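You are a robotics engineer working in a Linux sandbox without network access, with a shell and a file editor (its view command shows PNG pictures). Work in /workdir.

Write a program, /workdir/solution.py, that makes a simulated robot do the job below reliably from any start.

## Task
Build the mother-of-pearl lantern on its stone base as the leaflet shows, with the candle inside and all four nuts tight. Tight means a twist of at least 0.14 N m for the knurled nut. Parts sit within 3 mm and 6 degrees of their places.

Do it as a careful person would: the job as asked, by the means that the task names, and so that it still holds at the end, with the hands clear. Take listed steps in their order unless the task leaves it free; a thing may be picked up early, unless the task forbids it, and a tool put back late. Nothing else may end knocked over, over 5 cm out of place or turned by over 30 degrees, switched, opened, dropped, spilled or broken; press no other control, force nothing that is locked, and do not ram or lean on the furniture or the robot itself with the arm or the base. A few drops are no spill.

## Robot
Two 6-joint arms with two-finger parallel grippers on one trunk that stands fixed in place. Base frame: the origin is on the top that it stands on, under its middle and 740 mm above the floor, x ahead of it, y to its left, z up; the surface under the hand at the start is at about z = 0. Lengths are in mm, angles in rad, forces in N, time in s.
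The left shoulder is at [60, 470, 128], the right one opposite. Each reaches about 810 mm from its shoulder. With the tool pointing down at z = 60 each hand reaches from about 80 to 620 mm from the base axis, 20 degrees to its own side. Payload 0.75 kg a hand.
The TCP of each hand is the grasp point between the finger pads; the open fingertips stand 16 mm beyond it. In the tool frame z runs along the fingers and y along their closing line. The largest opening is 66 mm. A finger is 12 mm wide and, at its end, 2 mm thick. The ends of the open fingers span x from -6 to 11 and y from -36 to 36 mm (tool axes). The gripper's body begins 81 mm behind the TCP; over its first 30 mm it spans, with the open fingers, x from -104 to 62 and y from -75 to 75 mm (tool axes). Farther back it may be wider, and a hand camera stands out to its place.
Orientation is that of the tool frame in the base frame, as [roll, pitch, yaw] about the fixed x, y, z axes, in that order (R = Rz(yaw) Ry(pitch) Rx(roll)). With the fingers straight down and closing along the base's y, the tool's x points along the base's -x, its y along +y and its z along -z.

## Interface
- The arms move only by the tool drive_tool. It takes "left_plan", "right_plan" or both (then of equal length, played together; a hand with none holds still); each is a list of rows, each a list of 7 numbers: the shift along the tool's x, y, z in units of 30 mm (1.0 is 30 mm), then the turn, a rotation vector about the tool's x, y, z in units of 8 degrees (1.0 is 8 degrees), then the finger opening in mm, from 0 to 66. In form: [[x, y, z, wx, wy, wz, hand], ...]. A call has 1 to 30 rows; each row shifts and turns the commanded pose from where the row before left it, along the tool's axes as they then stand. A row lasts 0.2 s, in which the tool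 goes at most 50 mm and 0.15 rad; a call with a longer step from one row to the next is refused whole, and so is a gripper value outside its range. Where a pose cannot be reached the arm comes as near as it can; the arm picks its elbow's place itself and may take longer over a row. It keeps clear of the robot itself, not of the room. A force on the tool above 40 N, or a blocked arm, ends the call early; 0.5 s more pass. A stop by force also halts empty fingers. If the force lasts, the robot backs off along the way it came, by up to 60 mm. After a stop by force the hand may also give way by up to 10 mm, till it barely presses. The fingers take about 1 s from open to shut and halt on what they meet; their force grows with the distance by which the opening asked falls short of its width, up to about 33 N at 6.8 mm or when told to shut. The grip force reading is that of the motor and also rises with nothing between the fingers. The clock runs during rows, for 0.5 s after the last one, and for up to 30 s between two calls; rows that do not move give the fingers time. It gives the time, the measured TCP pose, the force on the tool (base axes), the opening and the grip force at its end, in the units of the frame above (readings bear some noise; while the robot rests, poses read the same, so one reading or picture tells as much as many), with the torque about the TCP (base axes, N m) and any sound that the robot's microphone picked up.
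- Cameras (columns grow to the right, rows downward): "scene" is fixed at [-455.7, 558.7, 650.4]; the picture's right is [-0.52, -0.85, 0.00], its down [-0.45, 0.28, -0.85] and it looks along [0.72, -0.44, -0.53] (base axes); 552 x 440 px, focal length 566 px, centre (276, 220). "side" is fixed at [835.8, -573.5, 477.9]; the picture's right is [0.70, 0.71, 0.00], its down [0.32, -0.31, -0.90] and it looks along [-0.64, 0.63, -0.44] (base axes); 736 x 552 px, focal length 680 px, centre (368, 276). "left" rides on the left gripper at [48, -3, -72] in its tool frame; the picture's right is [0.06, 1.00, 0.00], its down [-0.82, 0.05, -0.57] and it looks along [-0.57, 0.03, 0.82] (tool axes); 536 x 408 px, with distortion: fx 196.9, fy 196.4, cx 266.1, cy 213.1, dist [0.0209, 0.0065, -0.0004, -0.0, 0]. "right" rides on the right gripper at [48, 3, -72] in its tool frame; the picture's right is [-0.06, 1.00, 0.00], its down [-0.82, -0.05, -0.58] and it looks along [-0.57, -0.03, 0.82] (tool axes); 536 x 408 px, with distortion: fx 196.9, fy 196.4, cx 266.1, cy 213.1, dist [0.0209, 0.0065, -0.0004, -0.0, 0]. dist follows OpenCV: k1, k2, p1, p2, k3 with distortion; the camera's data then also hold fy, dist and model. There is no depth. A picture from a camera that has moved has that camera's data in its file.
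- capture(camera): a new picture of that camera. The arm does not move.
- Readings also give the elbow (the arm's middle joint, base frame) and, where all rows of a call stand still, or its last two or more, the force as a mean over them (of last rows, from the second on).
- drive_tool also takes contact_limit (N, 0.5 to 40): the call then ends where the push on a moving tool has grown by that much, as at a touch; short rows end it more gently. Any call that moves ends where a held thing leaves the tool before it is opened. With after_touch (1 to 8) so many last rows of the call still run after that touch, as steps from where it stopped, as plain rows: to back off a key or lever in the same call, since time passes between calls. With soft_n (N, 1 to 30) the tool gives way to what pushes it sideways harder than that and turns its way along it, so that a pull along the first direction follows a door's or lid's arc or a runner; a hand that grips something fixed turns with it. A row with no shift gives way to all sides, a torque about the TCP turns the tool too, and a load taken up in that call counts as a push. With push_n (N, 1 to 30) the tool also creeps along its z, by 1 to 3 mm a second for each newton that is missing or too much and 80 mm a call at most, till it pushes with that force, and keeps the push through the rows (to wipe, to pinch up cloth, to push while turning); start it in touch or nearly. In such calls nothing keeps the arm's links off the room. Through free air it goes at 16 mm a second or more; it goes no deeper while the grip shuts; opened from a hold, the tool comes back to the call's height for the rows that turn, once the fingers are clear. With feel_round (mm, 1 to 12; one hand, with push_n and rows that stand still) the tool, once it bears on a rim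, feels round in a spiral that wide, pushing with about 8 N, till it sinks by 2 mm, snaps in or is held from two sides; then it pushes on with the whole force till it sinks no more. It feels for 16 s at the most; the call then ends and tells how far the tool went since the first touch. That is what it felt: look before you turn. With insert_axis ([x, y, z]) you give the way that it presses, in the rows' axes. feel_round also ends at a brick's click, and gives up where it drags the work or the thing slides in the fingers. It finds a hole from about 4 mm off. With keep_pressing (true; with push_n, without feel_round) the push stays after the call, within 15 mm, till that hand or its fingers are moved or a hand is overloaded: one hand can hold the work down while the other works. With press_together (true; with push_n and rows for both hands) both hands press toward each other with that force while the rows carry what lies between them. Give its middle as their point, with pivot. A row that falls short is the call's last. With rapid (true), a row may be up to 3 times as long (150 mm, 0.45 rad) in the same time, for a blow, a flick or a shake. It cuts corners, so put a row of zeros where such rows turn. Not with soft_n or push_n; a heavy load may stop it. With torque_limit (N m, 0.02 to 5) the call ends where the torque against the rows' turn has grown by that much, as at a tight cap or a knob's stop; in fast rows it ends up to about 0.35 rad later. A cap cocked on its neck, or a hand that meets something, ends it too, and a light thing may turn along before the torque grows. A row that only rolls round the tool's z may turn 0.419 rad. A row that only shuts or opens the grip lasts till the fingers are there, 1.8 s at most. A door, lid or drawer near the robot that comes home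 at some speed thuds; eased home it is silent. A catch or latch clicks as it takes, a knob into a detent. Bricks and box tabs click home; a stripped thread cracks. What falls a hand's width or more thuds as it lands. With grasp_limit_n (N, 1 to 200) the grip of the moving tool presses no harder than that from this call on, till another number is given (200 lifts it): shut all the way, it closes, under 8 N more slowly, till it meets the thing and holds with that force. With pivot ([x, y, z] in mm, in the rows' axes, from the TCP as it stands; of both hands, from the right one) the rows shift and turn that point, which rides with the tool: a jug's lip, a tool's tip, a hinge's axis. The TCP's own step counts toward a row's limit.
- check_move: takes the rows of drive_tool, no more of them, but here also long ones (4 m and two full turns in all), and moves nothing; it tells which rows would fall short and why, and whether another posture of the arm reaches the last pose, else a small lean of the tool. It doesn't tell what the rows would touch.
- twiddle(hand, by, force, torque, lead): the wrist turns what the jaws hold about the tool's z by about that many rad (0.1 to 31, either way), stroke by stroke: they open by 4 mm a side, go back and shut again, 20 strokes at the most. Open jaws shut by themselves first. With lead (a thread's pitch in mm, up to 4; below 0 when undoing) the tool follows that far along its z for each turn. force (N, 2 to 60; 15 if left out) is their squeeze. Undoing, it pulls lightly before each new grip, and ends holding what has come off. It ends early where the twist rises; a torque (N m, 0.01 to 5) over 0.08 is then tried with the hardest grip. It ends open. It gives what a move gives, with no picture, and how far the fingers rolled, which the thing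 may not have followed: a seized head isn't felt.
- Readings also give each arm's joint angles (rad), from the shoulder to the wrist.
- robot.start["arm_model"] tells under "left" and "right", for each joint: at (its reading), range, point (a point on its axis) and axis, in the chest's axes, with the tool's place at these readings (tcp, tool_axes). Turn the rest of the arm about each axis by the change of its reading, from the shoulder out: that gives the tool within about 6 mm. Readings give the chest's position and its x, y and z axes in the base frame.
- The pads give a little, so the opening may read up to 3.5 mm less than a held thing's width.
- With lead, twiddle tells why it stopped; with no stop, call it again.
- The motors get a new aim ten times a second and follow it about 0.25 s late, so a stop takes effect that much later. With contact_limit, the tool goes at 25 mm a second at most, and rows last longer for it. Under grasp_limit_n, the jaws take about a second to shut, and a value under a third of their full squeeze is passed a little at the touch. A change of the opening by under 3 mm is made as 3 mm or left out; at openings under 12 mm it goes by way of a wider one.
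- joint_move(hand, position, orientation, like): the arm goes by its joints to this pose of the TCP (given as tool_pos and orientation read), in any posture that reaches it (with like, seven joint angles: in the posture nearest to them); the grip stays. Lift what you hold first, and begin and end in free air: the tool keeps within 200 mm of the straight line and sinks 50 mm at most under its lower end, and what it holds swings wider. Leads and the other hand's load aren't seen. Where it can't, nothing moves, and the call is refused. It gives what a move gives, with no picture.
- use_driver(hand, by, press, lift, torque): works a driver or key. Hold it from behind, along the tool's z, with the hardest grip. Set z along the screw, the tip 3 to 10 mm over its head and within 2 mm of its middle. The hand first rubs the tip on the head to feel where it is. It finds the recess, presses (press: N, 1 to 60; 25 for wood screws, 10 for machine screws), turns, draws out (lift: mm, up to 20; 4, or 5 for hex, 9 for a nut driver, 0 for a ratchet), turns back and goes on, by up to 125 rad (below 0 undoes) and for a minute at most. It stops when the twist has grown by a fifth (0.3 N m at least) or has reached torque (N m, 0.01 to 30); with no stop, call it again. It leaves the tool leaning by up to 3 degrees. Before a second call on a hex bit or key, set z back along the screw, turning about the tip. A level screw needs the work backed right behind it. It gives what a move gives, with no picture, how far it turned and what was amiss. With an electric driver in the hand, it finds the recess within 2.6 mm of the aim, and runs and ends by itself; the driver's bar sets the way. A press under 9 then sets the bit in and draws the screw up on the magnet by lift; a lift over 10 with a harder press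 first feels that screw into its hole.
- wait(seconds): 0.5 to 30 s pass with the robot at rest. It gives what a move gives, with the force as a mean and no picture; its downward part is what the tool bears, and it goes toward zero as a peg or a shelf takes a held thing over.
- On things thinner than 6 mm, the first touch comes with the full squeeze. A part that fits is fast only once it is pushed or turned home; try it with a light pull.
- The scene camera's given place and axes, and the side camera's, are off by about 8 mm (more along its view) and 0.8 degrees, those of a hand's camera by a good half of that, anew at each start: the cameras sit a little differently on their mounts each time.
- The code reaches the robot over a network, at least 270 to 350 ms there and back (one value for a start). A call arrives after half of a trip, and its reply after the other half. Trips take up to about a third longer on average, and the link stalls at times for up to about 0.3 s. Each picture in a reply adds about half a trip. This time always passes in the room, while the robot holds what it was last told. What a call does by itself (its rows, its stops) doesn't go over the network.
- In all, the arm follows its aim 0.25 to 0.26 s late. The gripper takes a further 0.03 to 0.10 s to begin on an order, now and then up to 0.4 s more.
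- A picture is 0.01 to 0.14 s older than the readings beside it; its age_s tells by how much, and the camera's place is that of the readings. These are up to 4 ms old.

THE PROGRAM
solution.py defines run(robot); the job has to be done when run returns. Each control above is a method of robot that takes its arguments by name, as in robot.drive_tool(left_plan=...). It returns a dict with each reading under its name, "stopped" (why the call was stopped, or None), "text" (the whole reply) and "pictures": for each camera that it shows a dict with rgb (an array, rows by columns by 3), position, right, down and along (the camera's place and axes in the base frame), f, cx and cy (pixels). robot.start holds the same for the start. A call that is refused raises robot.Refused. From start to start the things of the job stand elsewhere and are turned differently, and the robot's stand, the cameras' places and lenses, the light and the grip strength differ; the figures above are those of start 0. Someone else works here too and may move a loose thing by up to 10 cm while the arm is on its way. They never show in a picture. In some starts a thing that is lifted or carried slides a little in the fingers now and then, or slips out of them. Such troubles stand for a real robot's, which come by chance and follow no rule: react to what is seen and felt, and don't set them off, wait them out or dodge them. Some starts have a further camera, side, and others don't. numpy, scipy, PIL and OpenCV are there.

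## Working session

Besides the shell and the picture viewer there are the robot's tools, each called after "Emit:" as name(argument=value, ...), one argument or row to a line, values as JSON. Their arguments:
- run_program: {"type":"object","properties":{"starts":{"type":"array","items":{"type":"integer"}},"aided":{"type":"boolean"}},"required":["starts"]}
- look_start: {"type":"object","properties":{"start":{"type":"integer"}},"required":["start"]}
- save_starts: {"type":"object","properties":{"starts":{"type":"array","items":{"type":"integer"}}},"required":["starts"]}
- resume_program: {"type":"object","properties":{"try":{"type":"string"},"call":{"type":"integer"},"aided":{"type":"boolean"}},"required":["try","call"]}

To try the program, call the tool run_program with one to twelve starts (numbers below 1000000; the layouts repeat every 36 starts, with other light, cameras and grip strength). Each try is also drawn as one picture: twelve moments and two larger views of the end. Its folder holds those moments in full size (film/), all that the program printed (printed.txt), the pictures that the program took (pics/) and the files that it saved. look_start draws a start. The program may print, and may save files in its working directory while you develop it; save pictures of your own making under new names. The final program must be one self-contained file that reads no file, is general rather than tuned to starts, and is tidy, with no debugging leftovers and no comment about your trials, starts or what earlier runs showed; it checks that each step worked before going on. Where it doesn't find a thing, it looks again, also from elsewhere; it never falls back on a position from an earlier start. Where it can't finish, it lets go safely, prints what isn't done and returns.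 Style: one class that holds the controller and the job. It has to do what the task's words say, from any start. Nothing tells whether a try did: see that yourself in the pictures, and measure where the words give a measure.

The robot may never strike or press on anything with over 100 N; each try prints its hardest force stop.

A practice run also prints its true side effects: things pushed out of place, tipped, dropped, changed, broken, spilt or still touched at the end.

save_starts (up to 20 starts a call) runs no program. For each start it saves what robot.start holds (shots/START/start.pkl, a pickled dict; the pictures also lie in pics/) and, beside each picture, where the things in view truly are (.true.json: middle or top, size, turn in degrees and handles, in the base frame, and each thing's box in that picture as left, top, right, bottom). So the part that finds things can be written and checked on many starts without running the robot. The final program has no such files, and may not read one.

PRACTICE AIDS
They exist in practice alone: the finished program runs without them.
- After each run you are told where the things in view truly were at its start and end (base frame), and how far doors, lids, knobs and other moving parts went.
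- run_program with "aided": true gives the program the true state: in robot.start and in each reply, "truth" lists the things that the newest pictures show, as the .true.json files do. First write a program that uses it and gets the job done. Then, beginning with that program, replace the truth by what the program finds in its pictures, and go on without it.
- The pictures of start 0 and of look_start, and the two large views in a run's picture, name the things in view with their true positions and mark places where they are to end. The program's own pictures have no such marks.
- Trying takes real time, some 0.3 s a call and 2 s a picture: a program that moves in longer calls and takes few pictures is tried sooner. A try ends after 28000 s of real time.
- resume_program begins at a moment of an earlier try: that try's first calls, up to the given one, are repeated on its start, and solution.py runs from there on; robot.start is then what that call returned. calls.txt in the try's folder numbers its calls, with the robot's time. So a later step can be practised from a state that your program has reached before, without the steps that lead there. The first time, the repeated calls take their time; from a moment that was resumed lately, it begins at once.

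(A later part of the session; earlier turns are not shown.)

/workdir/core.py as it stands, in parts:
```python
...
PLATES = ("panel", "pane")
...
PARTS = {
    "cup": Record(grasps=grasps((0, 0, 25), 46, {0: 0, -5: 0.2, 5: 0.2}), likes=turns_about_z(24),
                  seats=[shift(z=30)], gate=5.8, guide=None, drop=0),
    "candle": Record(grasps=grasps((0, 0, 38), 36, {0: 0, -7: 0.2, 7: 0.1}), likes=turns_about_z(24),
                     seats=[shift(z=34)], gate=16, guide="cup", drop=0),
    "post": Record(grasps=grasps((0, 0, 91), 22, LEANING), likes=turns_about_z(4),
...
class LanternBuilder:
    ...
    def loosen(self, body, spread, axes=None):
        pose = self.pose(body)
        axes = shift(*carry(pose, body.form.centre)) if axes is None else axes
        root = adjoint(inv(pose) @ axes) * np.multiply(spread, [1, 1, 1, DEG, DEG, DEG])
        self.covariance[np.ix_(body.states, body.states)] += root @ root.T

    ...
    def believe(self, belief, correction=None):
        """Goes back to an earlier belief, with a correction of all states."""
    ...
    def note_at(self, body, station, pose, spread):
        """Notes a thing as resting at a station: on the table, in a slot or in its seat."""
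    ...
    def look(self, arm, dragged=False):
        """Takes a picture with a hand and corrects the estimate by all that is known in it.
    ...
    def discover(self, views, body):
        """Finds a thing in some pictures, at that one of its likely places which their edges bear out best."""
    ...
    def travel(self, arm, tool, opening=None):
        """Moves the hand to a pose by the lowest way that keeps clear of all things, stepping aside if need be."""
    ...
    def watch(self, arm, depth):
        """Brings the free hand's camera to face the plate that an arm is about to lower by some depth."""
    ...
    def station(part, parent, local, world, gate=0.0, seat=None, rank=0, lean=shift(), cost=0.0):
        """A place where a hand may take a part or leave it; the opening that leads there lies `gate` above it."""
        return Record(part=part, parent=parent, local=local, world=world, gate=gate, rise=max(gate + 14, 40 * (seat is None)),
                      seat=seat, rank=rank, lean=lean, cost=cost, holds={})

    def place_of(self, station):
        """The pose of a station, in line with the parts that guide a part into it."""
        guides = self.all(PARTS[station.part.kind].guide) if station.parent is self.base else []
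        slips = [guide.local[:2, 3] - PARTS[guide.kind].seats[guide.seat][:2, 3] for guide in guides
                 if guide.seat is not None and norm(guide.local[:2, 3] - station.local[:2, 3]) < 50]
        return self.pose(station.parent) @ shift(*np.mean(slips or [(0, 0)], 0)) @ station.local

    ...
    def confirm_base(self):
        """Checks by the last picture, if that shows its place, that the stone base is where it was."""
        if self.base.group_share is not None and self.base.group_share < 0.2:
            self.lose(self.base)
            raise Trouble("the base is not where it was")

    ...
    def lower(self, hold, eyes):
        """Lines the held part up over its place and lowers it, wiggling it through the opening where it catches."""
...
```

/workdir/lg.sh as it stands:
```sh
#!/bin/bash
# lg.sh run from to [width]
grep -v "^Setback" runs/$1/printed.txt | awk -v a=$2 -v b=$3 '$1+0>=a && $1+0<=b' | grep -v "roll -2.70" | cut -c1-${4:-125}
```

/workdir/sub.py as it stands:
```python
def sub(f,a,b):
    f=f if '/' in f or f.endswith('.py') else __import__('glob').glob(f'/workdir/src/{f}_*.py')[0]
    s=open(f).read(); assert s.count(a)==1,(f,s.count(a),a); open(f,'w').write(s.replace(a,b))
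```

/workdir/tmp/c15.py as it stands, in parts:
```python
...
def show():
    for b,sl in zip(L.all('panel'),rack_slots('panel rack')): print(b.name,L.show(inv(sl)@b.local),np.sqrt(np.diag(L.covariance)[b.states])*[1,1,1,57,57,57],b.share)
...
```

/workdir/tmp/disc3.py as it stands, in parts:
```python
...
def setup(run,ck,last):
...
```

```bash
cd /workdir; cat src/dev.py 2>/dev/null || cat dev.py; cat ov.py; cat tmp/disc3.py; grep -n capture runs/024_start149/calls.txt | sed -n '/^7[0-9][0-9]/p' | head; ls runs/024_start149
```

```text
# ---- development only ----
import pickle as _pickle, time as _time, os as _os, traceback as _tb
np.set_printoptions(suppress=True, linewidth=200, precision=2)
class _Recorder:
    def __init__(self, robot):
        self._r = robot; self.Refused = robot.Refused; self.start = robot.start; self.calls = []; self.n0 = 0
    def __getattr__(self, name):
        def call(**kw):
            try:
                out = getattr(self._r, name)(**kw)
            except self.Refused as e:
                self.calls.append((name, kw, 'REFUSED ' + str(e))); raise
            slim = dict(out); slim['pictures'] = {c: {k: v for k, v in p.items() if k != 'rgb'} for c, p in out.get('pictures', {}).items()}
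            self.calls.append((name, kw, slim))
            return out
        return call
_moves = []
def _n(s): return s.robot.n0 + len(s.robot.calls)
def _note(s, *a): print('%4d' % _n(s), *a, flush=True)
def _trace(s, view, bodies, edges, match, share):
    if not hasattr(view, 'marks'): view.marks = {}
    view.marks[getattr(bodies[0], 'name', 'f')] = (edges.places, match.support, share)
def _keep(s, view):
    im = cv2.resize(np.clip(view.rgb[:, :, ::-1], 0, 255).astype(np.uint8), None, fx=2, fy=2, interpolation=cv2.INTER_CUBIC)
    for places, support, share in getattr(view, 'marks', {}).values():
        for (u, v), g in zip(places, support):
            col = (255, 0, 255) if share < 0.25 else (0, 255, 0) if g > 0.3 else (0, 200, 255) if g > 0.1 else (0, 0, 255)
            cv2.circle(im, (int(((u + .5) * 2 - .5) * 16), int(((v + .5) * 2 - .5) * 16)), 18, col, -1, cv2.LINE_AA, 4)
    cv2.imwrite('o%04d.jpg' % _n(s), im, [cv2.IMWRITE_JPEG_QUALITY, 80])
def _tally(s, arm, start, path, learn):
    _moves.append(dict(n=_n(s), side=arm.side, start=start, path=np.array(path), end=arm.joints, aim=arm.aim, way=arm.way, leads=arm.leads.copy(), learn=learn, held=arm.held and arm.held.kind))
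def _show(s, T):
    d = step_of(T); return '(%.1f %.1f %.1f | %.1f %.1f %.1f)' % (*d[:3], *(d[3:] / DEG))
def _describe(s, h):
    s.note('LEAVE' if h.arm.held else 'TAKE', (h.arm.held or h.station.part).name, h.arm.side, 'tilt %.0f' % np.degrees(np.arctan2(h.grasp.tool[0, 2], -h.grasp.tool[2, 2])),
           '%s seat %s q %s cost %.1f drop %d' % (s.place_of(h.station)[:3, 3].round(), h.station.seat, s.joints_to(h.arm, s.place_of(h.station) @ h.like @ h.grasp.tool).round(2), h.cost, h.drop))
def _checkpoint(s, kind):
    d = {k: v for k, v in s.__dict__.items() if k != 'robot'}
    _pickle.dump(d, open('ck%04d.pkl' % _n(s), 'wb'))
for _k, _v in dict(note=_note, trace=_trace, keep=_keep, tally=_tally, show=_show, describe=_describe, checkpoint=_checkpoint).items(): setattr(LanternBuilder, _k, _v)
def _resume(robot, path):
    s = LanternBuilder.__new__(LanternBuilder); s.__dict__.update(_pickle.load(open(path, 'rb'))); s.robot = robot
    robot.n0 = int(path[-8:-4])
    for b in s.bodies: b.form = SHAPES[b.kind]; b.__dict__.setdefault('slack', False); b.__dict__.setdefault('rank', 0); b.__dict__.setdefault('tried', [])
    s.__dict__.setdefault('middle',s.base.local[1,3]); s.__dict__.setdefault('middle_doubt',0)
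    for a in s.arms.values(): a.__dict__.setdefault('goal',a.joints); a.__dict__.setdefault('beyond',np.zeros(6))
    s.__dict__.setdefault('stands', []); s.__dict__.setdefault('setbacks', 0)
    return s
_run = run
def main(robot): _run(robot)
def run(robot):
    rec = _Recorder(robot)
    try:
        main(rec)
    except Exception:
        print(_tb.format_exc()[-400:])
    finally:
        _pickle.dump((robot.start, rec.calls), open('calls.pkl', 'wb')); _pickle.dump(_moves, open('moves.pkl', 'wb'))
        print('calls', len(rec.calls), 'cpu %.0f' % _time.process_time(), ' ' * 1500)
"""ov.py run n1 n2 ... [crop=x0,y0,x1,y1] [cols=3] [scale=..]: montage of overlays (or raw pictures with raw=1)"""
import sys,glob; sys.path.insert(0,'/workdir')
from util import *
run=sys.argv[1]; ns=[a for a in sys.argv[2:] if '=' not in a]; o=dict(a.split('=') for a in sys.argv[2:] if '=' in a)
x0,y0,x1,y1=map(int,o.get('crop','0,0,536,408').split(','))
ims=[]
for n in ns:
    if o.get('raw'): im=cv2.resize(cv2.imread(calls(run)[1][int(n)-1][2]['pictures'].popitem()[1]['file']),None,fx=2,fy=2,interpolation=cv2.INTER_CUBIC)
    else: im=cv2.imread(f'/workdir/runs/{run}/o{int(n):04d}.jpg')
    ims.append(im[2*y0:2*y1,2*x0:2*x1])
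cols=int(o.get('cols',min(3,len(ims)))); sc=float(o.get('scale',min(1.5,1500/cols/ims[0].shape[1])))
montage(ims,cols,'/workdir/tmp/a.jpg',ns,sc)
import sys; sys.path.insert(0,'/workdir')
from lab import *
def setup(run,ck,last):
    start,cs=calls(run)
    L=restore(run,ck+1); views=[]
    L.note=lambda *a:print(*a)
    for n in range(ck+1,last+1):
        if cs[n-1][0]!='capture': continue
        side,p=picture(cs,n)
        L.robot.capture=lambda camera:{'pictures':{side:p}}
        L.arms[side].opening=66; L.arms[side].travelled=[]
        views.append(L.look(L.arms[side]))
    return L,views
if __name__=='__main__':
  for run,ck,last,name,cut in (('021_start82',204,213,'post 4',0),('021_start82',204,222,'post 4',3),('021_start82',225,234,'post 4',0),('021_start74',804,813,'nut 3',0),('021_start74',804,868,'nut 3',3)):
    L,views=setup(run,ck,last); part=[b for b in L.bodies if b.name==name][0]; t=time.time()
    print(run,ck,last,len(views),L.discover(views[cut:],part),'%.1f s'%(time.time()-t), part.local is not None and L.show(part.local))
701:701 1369.3 s capture
703:703 1372.2 s capture
706:706 1377.2 s capture
713:713 1387.5 s capture
716:716 1391.2 s capture
719:719 1395.5 s capture
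722:722 1400.8 s capture
725:725 1405.0 s capture
728:728 1410.6 s capture
731:731 1417.4 s capture
calls.pkl
calls.txt
ck0054.pkl
ck0065.pkl
ck0075.pkl
ck0079.pkl
ck0097.pkl
ck0105.pkl
ck0116.pkl
ck0124.pkl
ck0136.pkl
ck0148.pkl
ck0168.pkl
ck0176.pkl
ck0181.pkl
ck0185.pkl
ck0203.pkl
ck0214.pkl
ck0236.pkl
ck0246.pkl
ck0262.pkl
ck0270.pkl
ck0280.pkl
ck0292.pkl
ck0312.pkl
ck0324.pkl
ck0346.pkl
ck0360.pkl
ck0383.pkl
ck0394.pkl
ck0417.pkl
ck0430.pkl
ck0453.pkl
ck0470.pkl
ck0492.pkl
ck0504.pkl
ck0511.pkl
ck0575.pkl
ck0599.pkl
ck0610.pkl
ck0632.pkl
ck0642.pkl
ck0664.pkl
ck0674.pkl
ck0696.pkl
ck0706.pkl
ck0710.pkl
ck0728.pkl
ck0746.pkl
ck0764.pkl
ck0767.pkl
ck0785.pkl
ck0788.pkl
ck0806.pkl
ck0809.pkl
ck0827.pkl
ck0830.pkl
ck0848.pkl
ck0852.pkl
ck0870.pkl
ck0873.pkl
ck0891.pkl
ck0894.pkl
ck0912.pkl
film
film.png
moves.pkl
o0007.jpg
o0010.jpg
o0013.jpg
o0016.jpg
o0019.jpg
o0022.jpg
o0025.jpg
o0028.jpg
o0033.jpg
o0036.jpg
o0039.jpg
o0042.jpg
o0045.jpg
o0048.jpg
o0051.jpg
o0054.jpg
o0060.jpg
o0062.jpg
o0065.jpg
o0068.jpg
o0070.jpg
o0072.jpg
o0075.jpg
o0079.jpg
o0082.jpg
o0085.jpg
o0088.jpg
o0091.jpg
o0094.jpg
o0097.jpg
o0100.jpg
o0102.jpg
o0105.jpg
o0109.jpg
o0111.jpg
o0113.jpg
o0116.jpg
o0119.jpg
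o0121.jpg
o0124.jpg
o0127.jpg
o0129.jpg
o0131.jpg
o0133.jpg
o0136.jpg
o0139.jpg
o0141.jpg
o0143.jpg
o0145.jpg
o0148.jpg
o0151.jpg
o0153.jpg
o0155.jpg
o0157.jpg
o0159.jpg
o0161.jpg
o0164.jpg
o0168.jpg
o0171.jpg
o0173.jpg
o0176.jpg
o0179.jpg
o0181.jpg
o0188.jpg
o0191.jpg
o0194.jpg
o0197.jpg
o0200.jpg
o0203.jpg
o0209.jpg
o0211.jpg
o0214.jpg
o0217.jpg
o0219.jpg
o0221.jpg
o0223.jpg
o0225.jpg
o0227.jpg
o0229.jpg
o0232.jpg
o0236.jpg
o0241.jpg
o0243.jpg
o0246.jpg
o0249.jpg
o0251.jpg
o0253.jpg
o0255.jpg
o0258.jpg
o0262.jpg
o0265.jpg
o0267.jpg
o0270.jpg
o0273.jpg
o0275.jpg
o0277.jpg
o0280.jpg
o0287.jpg
o0289.jpg
o0292.jpg
o0295.jpg
o0297.jpg
o0299.jpg
o0301.jpg
o0303.jpg
o0305.jpg
o0308.jpg
o0312.jpg
o0317.jpg
o0319.jpg
o0321.jpg
o0324.jpg
o0329.jpg
o0330.jpg
o0332.jpg
o0333.jpg
o0335.jpg
o0336.jpg
o0338.jpg
o0339.jpg
o0341.jpg
o0342.jpg
o0345.jpg
o0346.jpg
o0351.jpg
o0353.jpg
o0355.jpg
o0357.jpg
o0360.jpg
o0366.jpg
o0367.jpg
o0369.jpg
o0370.jpg
o0372.jpg
o0373.jpg
o0375.jpg
o0376.jpg
o0378.jpg
o0379.jpg
o0382.jpg
o0383.jpg
o0389.jpg
o0391.jpg
o0394.jpg
o0400.jpg
o0401.jpg
o0403.jpg
o0404.jpg
o0406.jpg
o0407.jpg
o0409.jpg
o0410.jpg
o0412.jpg
o0413.jpg
o0416.jpg
o0417.jpg
o0423.jpg
o0425.jpg
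o0427.jpg
o0430.jpg
o0436.jpg
o0437.jpg
o0439.jpg
o0440.jpg
o0442.jpg
o0443.jpg
o0445.jpg
o0446.jpg
o0448.jpg
o0449.jpg
o0452.jpg
o0453.jpg
o0459.jpg
o0461.jpg
o0463.jpg
o0465.jpg
o0467.jpg
o0470.jpg
o0475.jpg
o0476.jpg
o0478.jpg
o0479.jpg
o0481.jpg
o0482.jpg
o0484.jpg
o0485.jpg
o0487.jpg
o0488.jpg
o0491.jpg
o0492.jpg
o0497.jpg
o0499.jpg
o0501.jpg
o0504.jpg
o0510.jpg
o0511.jpg
o0517.jpg
o0520.jpg
o0523.jpg
o0528.jpg
o0531.jpg
o0534.jpg
o0537.jpg
o0540.jpg
o0543.jpg
o0546.jpg
o0549.jpg
o0554.jpg
o0557.jpg
o0560.jpg
o0563.jpg
o0566.jpg
o0569.jpg
o0572.jpg
o0575.jpg
o0582.jpg
o0583.jpg
o0585.jpg
o0586.jpg
o0588.jpg
o0589.jpg
o0591.jpg
o0592.jpg
o0594.jpg
o0595.jpg
o0598.jpg
o0599.jpg
o0605.jpg
o0607.jpg
o0610.jpg
o0615.jpg
o0616.jpg
o0618.jpg
o0619.jpg
o0621.jpg
o0622.jpg
o0624.jpg
o0625.jpg
o0627.jpg
o0628.jpg
o0631.jpg
o0632.jpg
o0637.jpg
o0639.jpg
o0642.jpg
o0647.jpg
o0648.jpg
o0650.jpg
o0651.jpg
o0653.jpg
o0654.jpg
o0656.jpg
o0657.jpg
o0659.jpg
o0660.jpg
o0663.jpg
o0664.jpg
o0669.jpg
o0671.jpg
o0674.jpg
o0679.jpg
o0680.jpg
o0682.jpg
o0683.jpg
o0685.jpg
o0686.jpg
o0688.jpg
o0689.jpg
o0691.jpg
o0692.jpg
o0695.jpg
o0696.jpg
o0701.jpg
o0703.jpg
o0706.jpg
o0713.jpg
o0716.jpg
o0719.jpg
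o0722.jpg
o0725.jpg
o0728.jpg
o0731.jpg
o0734.jpg
o0737.jpg
o0740.jpg
o0743.jpg
o0746.jpg
o0749.jpg
o0752.jpg
o0755.jpg
o0758.jpg
o0761.jpg
o0764.jpg
o0767.jpg
o0770.jpg
o0773.jpg
o0776.jpg
o0779.jpg
o0782.jpg
o0785.jpg
o0788.jpg
o0791.jpg
o0794.jpg
o0797.jpg
o0800.jpg
o0803.jpg
o0806.jpg
o0809.jpg
o0812.jpg
o0815.jpg
o0818.jpg
o0821.jpg
o0824.jpg
o0827.jpg
o0830.jpg
o0833.jpg
o0836.jpg
o0839.jpg
o0842.jpg
o0845.jpg
o0848.jpg
o0852.jpg
o0855.jpg
o0858.jpg
o0861.jpg
o0864.jpg
o0867.jpg
o0870.jpg
o0873.jpg
o0876.jpg
o0879.jpg
o0882.jpg
o0885.jpg
o0888.jpg
o0891.jpg
o0894.jpg
o0897.jpg
o0900.jpg
o0903.jpg
o0906.jpg
o0909.jpg
o0912.jpg
o0915.jpg
pics
printed.txt
solution.py
```

```bash
cd /workdir && python ov.py 024_start149 701 713 716 719 722 767 cols=3
```

```text
(no output)
```

View /workdir/tmp/a.jpg

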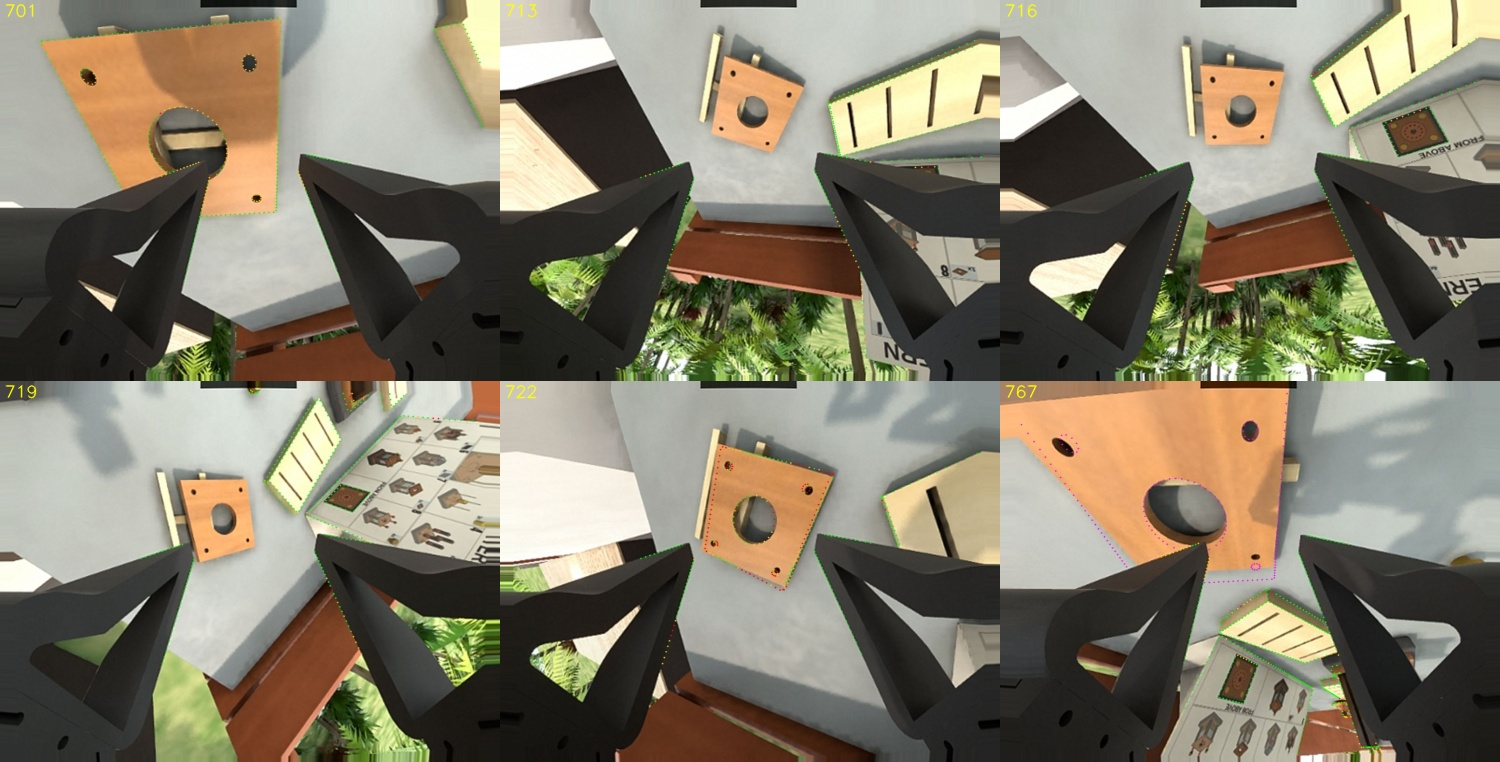

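```bash
cd /workdir && cat lab.py sub.py mk.py && python - <<'EOF'
import sys; sys.path.insert(0,'.')
from sub import sub
sub('e','''        """Finds a thing in some pictures, at that one of its likely places which their edges bear out best."""
''','''        """Finds a thing in some pictures, at that one of its likely places which their edges bear out best.

        A fallen part may lie askew on something else; that is believed only if it fits clearly better.
        """
''')
sub('e','''        for alike in guesses:
            for guess in alike:
                self.believe(before)
                self.note_at(body, guess.station, self.place_of(guess.station), 1 if guess.station.parent else 6)
''','''        for alike, askew in itertools.product(guesses, range(1 + (body.kind in PARTS and body.last is not None))):
            for guess in alike:
                self.believe(before)
                self.note_at(body, guess.station, self.place_of(guess.station), 1 if guess.station.parent else 6)
                self.loosen(body, np.array([0, 0, 5, 6, 6, 0]) * (askew and not body.parent))
''')
sub('e','''                merit = np.median([share for share in shares if share is not None] or [0])
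''','''                merit = np.median([share for share in shares if share is not None] or [0]) * (1 - 0.25 * askew)
''')
EOF
python mk.py core; cat > tmp/disc4.py <<'EOF'
import sys; sys.path.insert(0,'/workdir'); sys.path.insert(0,'/workdir/tmp')
from disc3 import *
for run,ck,last,name,cut in (('024_start149',710,719,'frame 1',0),('024_start149',710,728,'frame 1',3),('024_start149',728,737,'frame 1',0),('024_start149',185,194,'post 4',0),('021_start82',204,213,'post 4',0),('021_start82',204,222,'post 4',3),('021_start82',225,234,'post 4',0),('021_start74',804,813,'nut 3',0),('021_start74',804,868,'nut 3',3)):
    L,views=setup(run,ck,last); part=[b for b in L.bodies if b.local is None][0]; t=time.time()
    print(run,ck,last,len(views),L.discover(views[cut:],part),'%.1f s'%(time.time()-t), part.local is not None and L.show(part.local))
EOF
python tmp/disc4.py
```

```text
import os; os.environ['OPENBLAS_NUM_THREADS']='1'
import sys; sys.path.insert(0,'/workdir')
import types
core=types.ModuleType('core'); sys.modules['core']=core
exec(compile(open('/workdir/core.py').read(),'/workdir/core.py','exec'),core.__dict__); exec(compile(open('/workdir/dev.py').read(),'/workdir/dev.py','exec'),core.__dict__)
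from core import *
import time,pickle,glob,json
from util import *
class Lab(LanternBuilder):
    def __init__(s,start): super().__init__(Record(start=start,n0=0,calls=[]))
    def view(s,side,pic,opening=66):
        arm=s.arms[side]; v=develop(pic); v.arm=arm
        v.joints=joints_for(side,camera_pose(pic)@inv(arm.mount)); v.opening=opening; s.revisit(v); return v
    def keep(s,view): pass
    def checkpoint(s,kind): pass
def overlay(view,scale=2):
    im=cv2.resize(np.clip(view.rgb[:,:,::-1],0,255).astype(np.uint8),None,fx=scale,fy=scale,interpolation=cv2.INTER_CUBIC)
    for places,support,share in getattr(view,'marks',{}).values():
        for (u,v),g in zip(places,support):
            col=(255,0,255) if share<0.25 else (0,255,0) if g>0.3 else (0,200,255) if g>0.1 else (0,0,255)
            cv2.circle(im,(int(((u+.5)*scale-.5)*16),int(((v+.5)*scale-.5)*16)),18,col,-1,cv2.LINE_AA,4)
    return im
def start_of(n): return pickle.load(open(f'/workdir/shots/{n}/start.pkl','rb'))
def truth(n):
    T={}
    for f in glob.glob(f'/workdir/shots/{n%36}/pics/*.true.json'):
        for t in json.load(open(f))['things']: T[(t['name'],*t['centre'])]=t
    return list(T.values())
def picture(cs,n):
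    side,p=list(cs[n-1][2]['pictures'].items())[0]; p=dict(p); p['rgb']=cv2.imread(p['file'])[:,:,::-1].copy(); return side,p
def restore(run,n):
    """the builder as of the last checkpoint before call n"""
    f=[f for f in sorted(glob.glob(f'/workdir/runs/{run}/ck*.pkl')) if int(f[-8:-4])<n][-1]
    L=Lab.__new__(Lab); L.__dict__.update(pickle.load(open(f,'rb'))); L.robot=Record(n0=n,calls=[])
    for b in L.bodies: b.form=SHAPES[b.kind]; b.__dict__.setdefault("rank",0); b.__dict__.setdefault("tried",[])
    L.__dict__.setdefault('middle',L.base.local[1,3] if L.base.local is not None else 0); L.__dict__.setdefault('middle_doubt',0)
    for a in L.arms.values(): a.__dict__.setdefault('goal',a.joints); a.__dict__.setdefault('beyond',np.zeros(6))
    L.__dict__.setdefault('stands', []); L.__dict__.setdefault('setbacks', 0)
    return L
def opening_at(cs,n,side):
    for c in cs[:n][::-1]:
        if isinstance(c[2],dict) and side+'_opening' in c[2]: return c[2][side+'_opening']
    return 66.
def sub(f,a,b):
    f=f if '/' in f or f.endswith('.py') else __import__('glob').glob(f'/workdir/src/{f}_*.py')[0]
    s=open(f).read(); assert s.count(a)==1,(f,s.count(a),a); open(f,'w').write(s.replace(a,b))
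"""mk.py [dev|final] [extra file]: joins src/*.py into solution.py"""
import sys,glob,re
mode=sys.argv[1] if len(sys.argv)>1 else 'dev'
src=''.join(open(f).read() for f in sorted(glob.glob('/workdir/src/[a-z]_*.py')))
if mode=='final':
    src=''.join(l for l in src.splitlines(True) if not l.rstrip().endswith('# DEV'))
    open('/workdir/solution.py','w').write(src)
else:
    open('/workdir/core.py','w').write(src)
    if mode=='dev':
        extra=''.join(open(f).read() for f in sys.argv[2:])
        open('/workdir/solution.py','w').write(src+open('/workdir/dev.py').read()+extra)
discover frame 1 [ 387. -419.   14.] [0. 0. 1.] rank 0 [0.39, 0.44, 0.37]
discover frame 1 [ 386. -420.   10.] [0.09 0.15 0.98] rank 0 [0.63, 0.58, 0.76]
discover frame 1 [ 386. -420.    9.] [0.09 0.15 0.99] rank 0 [0.63, 0.59, 0.76]
024_start149 710 719 3 True 0.4 s (386.2 -419.8 9.3 | -5.1 9.0 60.2)
discover frame 1 [ 385. -419.   11.] [0.1  0.15 0.98] rank 0 [0.77, 0.78, 0.8]
discover frame 1 [ 385. -419.   11.] [0.1  0.15 0.98] rank 0 [0.75, 0.78, 0.8]
024_start149 710 728 6 True 0.8 s (385.4 -419.4 10.7 | -10.0 3.2 -29.3)
discover frame 1 [ 387. -418.   14.] [0. 0. 1.] rank 0 [0.44, 0.39, 0.35]
discover frame 1 [ 386. -420.   10.] [0.09 0.15 0.98] rank 0 [0.58, 0.6, 0.76]
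024_start149 728 737 3 True 0.4 s (386.5 -419.6 9.8 | -5.2 9.2 60.3)
discover post 4 [179.  24.   0.] [0. 0. 1.] rank 0 [0.52, 0.67, 0.51]
discover post 4 [179.  24.   0.] [0. 0. 1.] rank 0 [0.57, 0.68, 0.51]
discover post 4 [179.  24.   0.] [0. 0. 1.] rank 0 [0.58, 0.67, 0.51]
024_start149 185 194 3 True 2.9 s (178.8 23.9 0.0 | 0.0 0.0 89.5)
discover post 4 [101. -84.   0.] [0. 0. 1.] rank 0 [0.31, 0.32, 0.3]
discover post 4 [103. -87.   0.] [0. 0. 1.] rank 0 [0.42, 0.23, 0.32]
discover post 4 [105. -82.  -2.] [-0.06 -0.04  1.  ] rank 0 [0.44, 0.48, 0.33]
discover post 4 [101. -85.   0.] [0. 0. 1.] rank 0 [0.58, 0.62, 0.55]
021_start82 204 213 3 True 2.9 s (100.9 -84.5 0.0 | 0.0 0.0 89.3)
discover post 4 [101. -85.   0.] [0. 0. 1.] rank 0 [0.39, 0.36, 0.21]
discover post 4 [102. -86.   0.] [0. 0. 1.] rank 0 [0.44, 0.38, 0.34]
discover post 4 [101. -84.   0.] [0. 0. 1.] rank 0 [0.59, 0.64, 0.59]
discover post 4 [101. -84.   0.] [0. 0. 1.] rank 0 [0.59, 0.65, 0.58]
021_start82 204 222 6 True 3.7 s (101.0 -84.2 0.0 | 0.0 0.0 89.3)
discover post 4 [103. -89.   0.] [0. 0. 1.] rank 0 [0.36, 0.17, 0.33]
discover post 4 [102. -88.   0.] [0. 0. 1.] rank 0 [0.44, 0.21, 0.34]
discover post 4 [102. -88.   0.] [0. 0. 1.] rank 0 [0.47, 0.22, 0.35]
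discover post 4 [101. -85.   0.] [0. 0. 1.] rank 0 [0.55, 0.62, 0.55]
discover post 4 [101. -85.   0.] [0. 0. 1.] rank 0 [0.56, 0.62, 0.55]
021_start82 225 234 3 True 3.0 s (100.8 -84.7 0.0 | 0.0 0.0 89.1)
021_start74 804 813 2 False 0.1 s False
discover nut 3 [ -43. -125.    0.] [0. 0. 1.] rank 0 [0.98, 0.84, 0.95, 0.79]
discover nut 3 [ -49. -116.    6.] [ 0.54 -0.75  0.38] rank 1 [0.73, 0.86, 0.94, 1.04]
discover nut 3 [ -49. -135.   11.] [0.49 0.87 0.  ] rank 1 [1.23, 0.98, 1.17, 1.25]
021_start74 804 868 19 True 3.6 s (-49.2 -134.8 11.0 | -47.2 80.7 47.2)
```

```bash
cd /workdir && ./lg.sh 024_start149 500 585 200; ./lg.sh 024_start152 455 480 200; python ov.py 024_start149 510 511 cols=2; cp tmp/a.jpg tmp/b.jpg;  python ov.py 024_start152 463 464 cols=2; python - <<'EOF'
import cv2,numpy as np
cv2.imwrite('/workdir/tmp/a.jpg',np.vstack([cv2.imread('/workdir/tmp/b.jpg'),cv2.imread('/workdir/tmp/a.jpg')]))
EOF
```

```text
 501 take miss [1.4 0.1 1.5] [-0.2  0.3  0.1] share 0.77
 502 gripped 2.8 of 4.0 33.2
 504 held (-1.4 0.0 -1.9 | 0.1 -0.8 0.2) share 0.86
 504 LEAVE pane 1 right tilt 11 [284.  -0.  76.] seat 1 q [ 1.08  0.48  1.24  0.12  1.26 -0.43] cost 0.0 drop 0
 511 TROUBLE the base is not where it was
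 575 discover base 1 [328.  -2.   0.] [0. 0. 1.] rank 0 [0.43, 0.39, 0.41, 0.29, 0.42, 0.47, 0.53, 0.44]
 575 LEAVE pane 1 right tilt 12 [284.  -2.  76.] seat 1 q [ 1.08  0.46  1.27  0.13  1.23 -0.44] cost 0.0 drop 0
 455 gripped 3.0 of 4.0 22.9
 457 held (-0.1 0.3 -1.2 | 0.1 -0.9 -0.2) share 0.81
 457 LEAVE pane 1 right tilt 11 [295.  -1.  76.] seat 1 q [ 1.1   0.5   1.2   0.05  1.3  -0.4 ] cost 0.0 drop 0
 464 TROUBLE the base is not where it was
```

View /workdir/tmp/a.jpg

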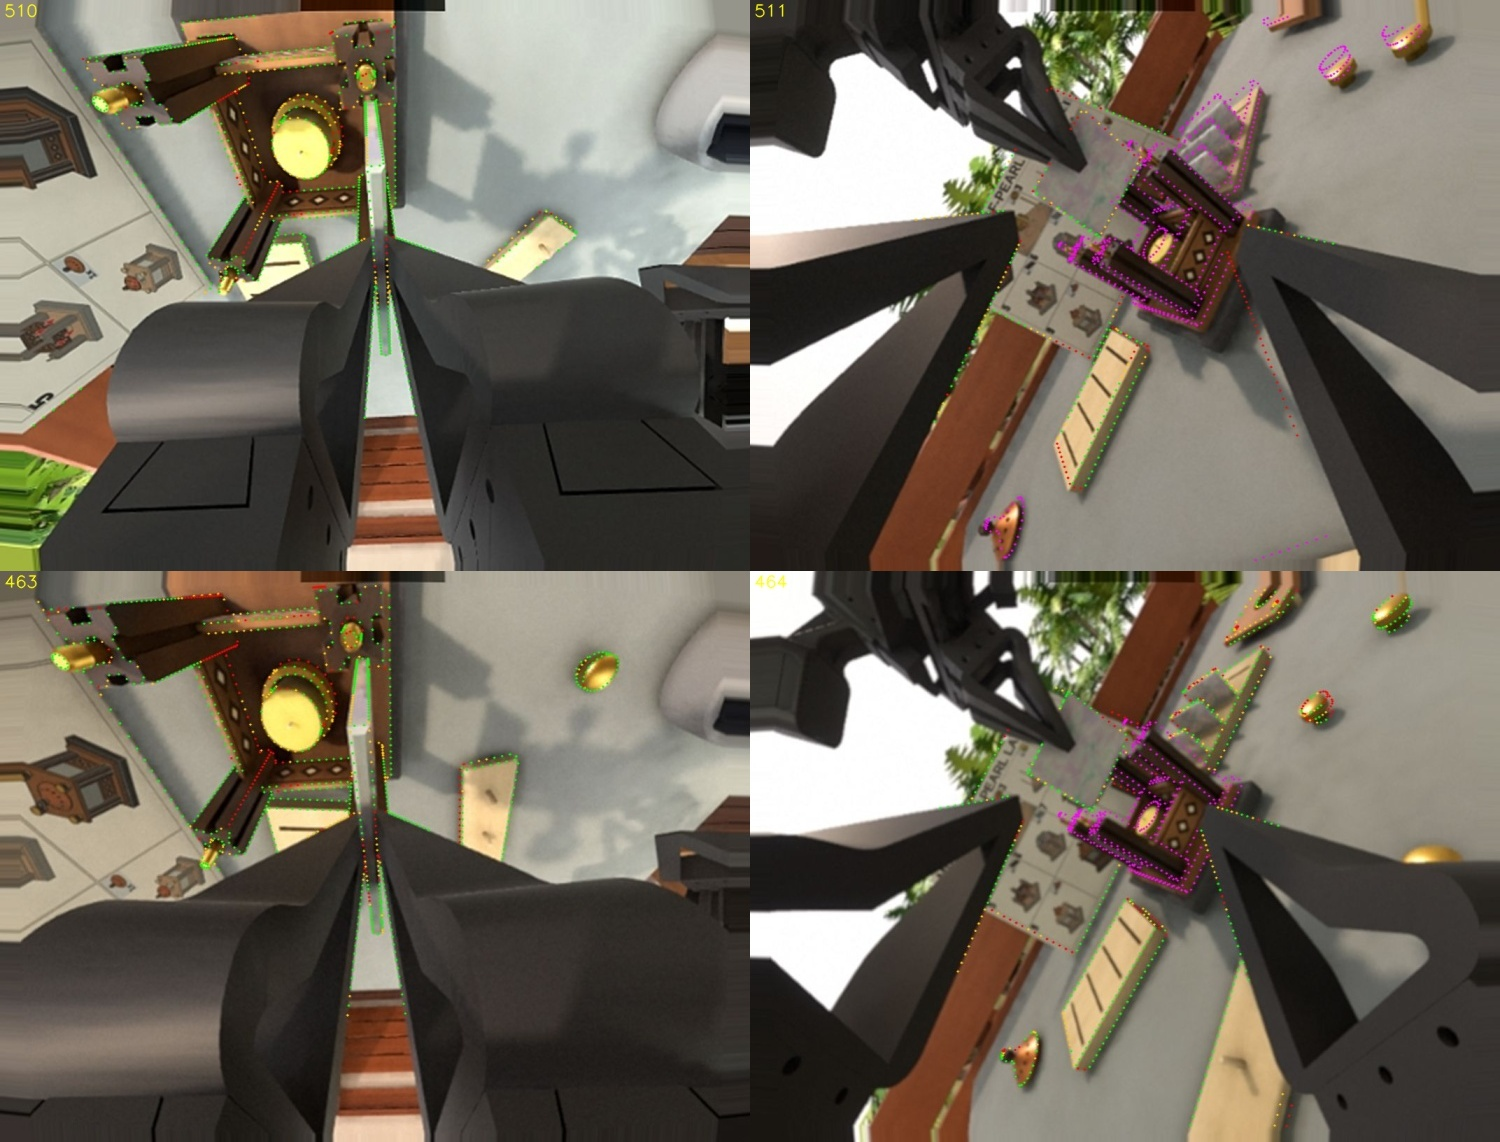

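```bash
cd /workdir && python - <<'EOF'
import sys; sys.path.insert(0,'.')
from sub import sub
sub('h','''        eyes = [arm] + (self.watch(arm, station.rise) if part.kind in PLATES and station.parent is self.base else [])
        for eye in eyes:
            self.look(eye)
        if station.parent is self.base:
            self.confirm_base()
        self.lower(hold, eyes)
''','''        self.look(arm)
        eyes = [arm]
        if station.parent is self.base:
            self.confirm_base()
            eyes += self.watch(arm, station.rise) if part.kind in PLATES else []
        self.lower(hold, eyes)
''')
sub('f','''        self.travel(helper, tool, 66)
        return [helper]''','''        self.travel(helper, tool, 66)
        self.look(helper)
        return [helper]''')
sub('f','''        """Brings the free hand's camera to face the plate that an arm is about to lower by some depth."""''','''        """Has the free hand look at the face of the plate that an arm is about to lower by some depth; lists it if it can."""''')
EOF
cat tmp/drag.py; for r in runs/024_*; do echo $r; grep "tight at" $r/printed.txt | cut -c1-100; done
```

```text
"""replays the captures of a nut's screwing with the dragged look"""
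import sys; sys.path.insert(0,'/workdir')
from lab import *
run,ck,last=sys.argv[1],int(sys.argv[2]),int(sys.argv[3])
start,cs=calls(run); L=restore(run,ck+1); L.note=lambda *a:None
nut=[b for b in L.all('nut') if b.slack][0]
for n in range(ck+1,last+1):
    if cs[n-1][0]!='capture': continue
    side,p=picture(cs,n)
    L.robot.capture=lambda camera:{'pictures':{side:p}}
    L.arms[side].opening=opening_at(cs,n,side); L.arms[side].travelled=[]
    rows=cs[n-2][1].get(side+'_plan',[[0]*7]); dr=abs(rows[0][5])>1 and rows[0][0]==0
    if dr: L.loosen(nut,[0,0,1,0,0,0])
    t=time.time(); L.look(L.arms[side],dr)
    print(n,dr,L.show(L.base.local),'group %.2f nut %.2f h %.1f'%(L.base.group_share or -1,nut.share or -1,nut.local[2,3]-145),'%.1fs'%(time.time()-t))
runs/024_start144
 655   tight at 0.4, twist 0.261 base (330.4 -0.2 0.0 | 0.0 0.0 -0.1)
 755   tight at 0.5, twist 0.258 base (330.8 1.2 0.0 | 0.0 0.0 -0.0)
 852   tight at 0.2, twist 0.255 base (331.0 3.6 0.0 | 0.0 0.0 2.1)
 951   tight at 0.6, twist 0.253 base (330.1 -0.3 0.0 | 0.0 0.0 -0.5)
runs/024_start148
 751   tight at 1.0, twist 0.262 base (342.0 -102.3 0.0 | 0.0 0.0 -0.6)
 862   tight at 0.6, twist 0.256 base (337.5 -105.5 0.0 | 0.0 0.0 -0.3)
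 943   tight at 0.5, twist 0.258 base (335.7 -107.6 0.0 | 0.0 0.0 1.4)
1035   tight at 0.3, twist 0.252 base (336.4 -108.2 0.0 | 0.0 0.0 0.8)
runs/024_start149
runs/024_start150
 791   tight at 0.1, twist 0.255 base (281.2 -53.6 0.0 | 0.0 0.0 -2.5)
 879   tight at 0.6, twist 0.264 base (276.0 -49.3 0.0 | 0.0 0.0 -5.0)
 970   tight at 0.7, twist 0.271 base (272.5 -52.0 0.0 | 0.0 0.0 -5.5)
1067   tight at 0.7, twist 0.252 base (283.1 -66.1 0.0 | 0.0 0.0 -16.8)
runs/024_start152
 814   tight at 0.6, twist 0.257 base (330.6 -9.3 0.0 | 0.0 0.0 2.2)
 912   tight at 0.5, twist 0.253 base (331.0 -12.6 0.0 | 0.0 0.0 -0.4)
1027   tight at 0.4, twist 0.249 base (328.4 -10.3 0.0 | 0.0 0.0 -1.4)
1144   tight at 0.3, twist 0.253 base (331.0 -1.9 0.0 | 0.0 0.0 4.5)
runs/024_start153
 765   tight at 0.6, twist 0.270 base (322.5 -49.8 0.0 | 0.0 0.0 0.7)
 867   tight at 0.5, twist 0.254 base (322.7 -51.6 0.0 | 0.0 0.0 -0.2)
 963   tight at 0.6, twist 0.259 base (318.8 -51.7 0.0 | 0.0 0.0 -1.7)
1105   tight at 0.4, twist 0.272 base (321.2 -53.6 0.0 | 0.0 0.0 -3.5)
runs/024_start155
 760   tight at -0.3, twist 0.255 base (274.8 -49.6 0.0 | 0.0 0.0 -0.7)
 853   tight at 0.8, twist 0.259 base (272.7 -54.0 0.0 | 0.0 0.0 -4.1)
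 951   tight at 0.6, twist 0.257 base (270.4 -58.3 0.0 | 0.0 0.0 -3.0)
1067   tight at 0.6, twist 0.253 base (277.6 -67.3 0.0 | 0.0 0.0 -10.7)
runs/024_start157
 718   tight at 0.3, twist 0.263 base (332.3 -4.8 0.0 | 0.0 0.0 -0.2)
 815   tight at 0.3, twist 0.262 base (332.8 -14.8 0.0 | 0.0 0.0 -8.0)
1041   tight at 0.3, twist 0.284 base (309.5 17.9 0.0 | 0.0 0.0 -18.3)
1187   tight at 0.2, twist 0.274 base (308.6 22.3 0.0 | 0.0 0.0 -15.9)
runs/024_start158
 726   tight at 0.4, twist 0.258 base (332.8 -99.4 0.0 | 0.0 0.0 -1.6)
 813   tight at 0.4, twist 0.291 base (325.8 -108.1 0.0 | 0.0 0.0 1.2)
 898   tight at 0.5, twist 0.257 base (325.5 -108.2 0.0 | 0.0 0.0 1.6)
1000   tight at 0.8, twist 0.272 base (324.4 -108.6 0.0 | 0.0 0.0 0.9)
runs/024_start159
 700   tight at 0.6, twist 0.265 base (325.0 -4.0 0.0 | 0.0 0.0 0.0)
 810   tight at 0.3, twist 0.259 base (323.0 0.1 0.0 | 0.0 0.0 -1.5)
 916   tight at 0.1, twist 0.257 base (327.1 11.0 0.0 | 0.0 0.0 2.1)
1012   tight at 0.8, twist 0.257 base (328.9 4.4 0.0 | 0.0 0.0 -0.9)
runs/024_start161
 801   tight at 0.5, twist 0.269 base (331.4 -6.2 0.0 | 0.0 0.0 0.7)
 919   tight at 0.6, twist 0.277 base (329.3 -1.5 0.0 | 0.0 0.0 -2.1)
1015   tight at 0.7, twist 0.263 base (329.6 -4.4 0.0 | 0.0 0.0 -2.4)
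1140   tight at 0.2, twist 0.254 base (331.3 1.8 0.0 | 0.0 0.0 0.6)
runs/024_start164
 655   tight at 0.7, twist 0.258 base (327.6 2.8 0.0 | 0.0 0.0 0.4)
 742   tight at 0.7, twist 0.257 base (325.7 -0.8 0.0 | 0.0 0.0 1.4)
 857   tight at 0.7, twist 0.233 base (334.0 -6.0 0.0 | 0.0 0.0 3.7)
 963   tight at -0.1, twist 0.266 base (333.3 -1.0 0.0 | 0.0 0.0 5.4)
```

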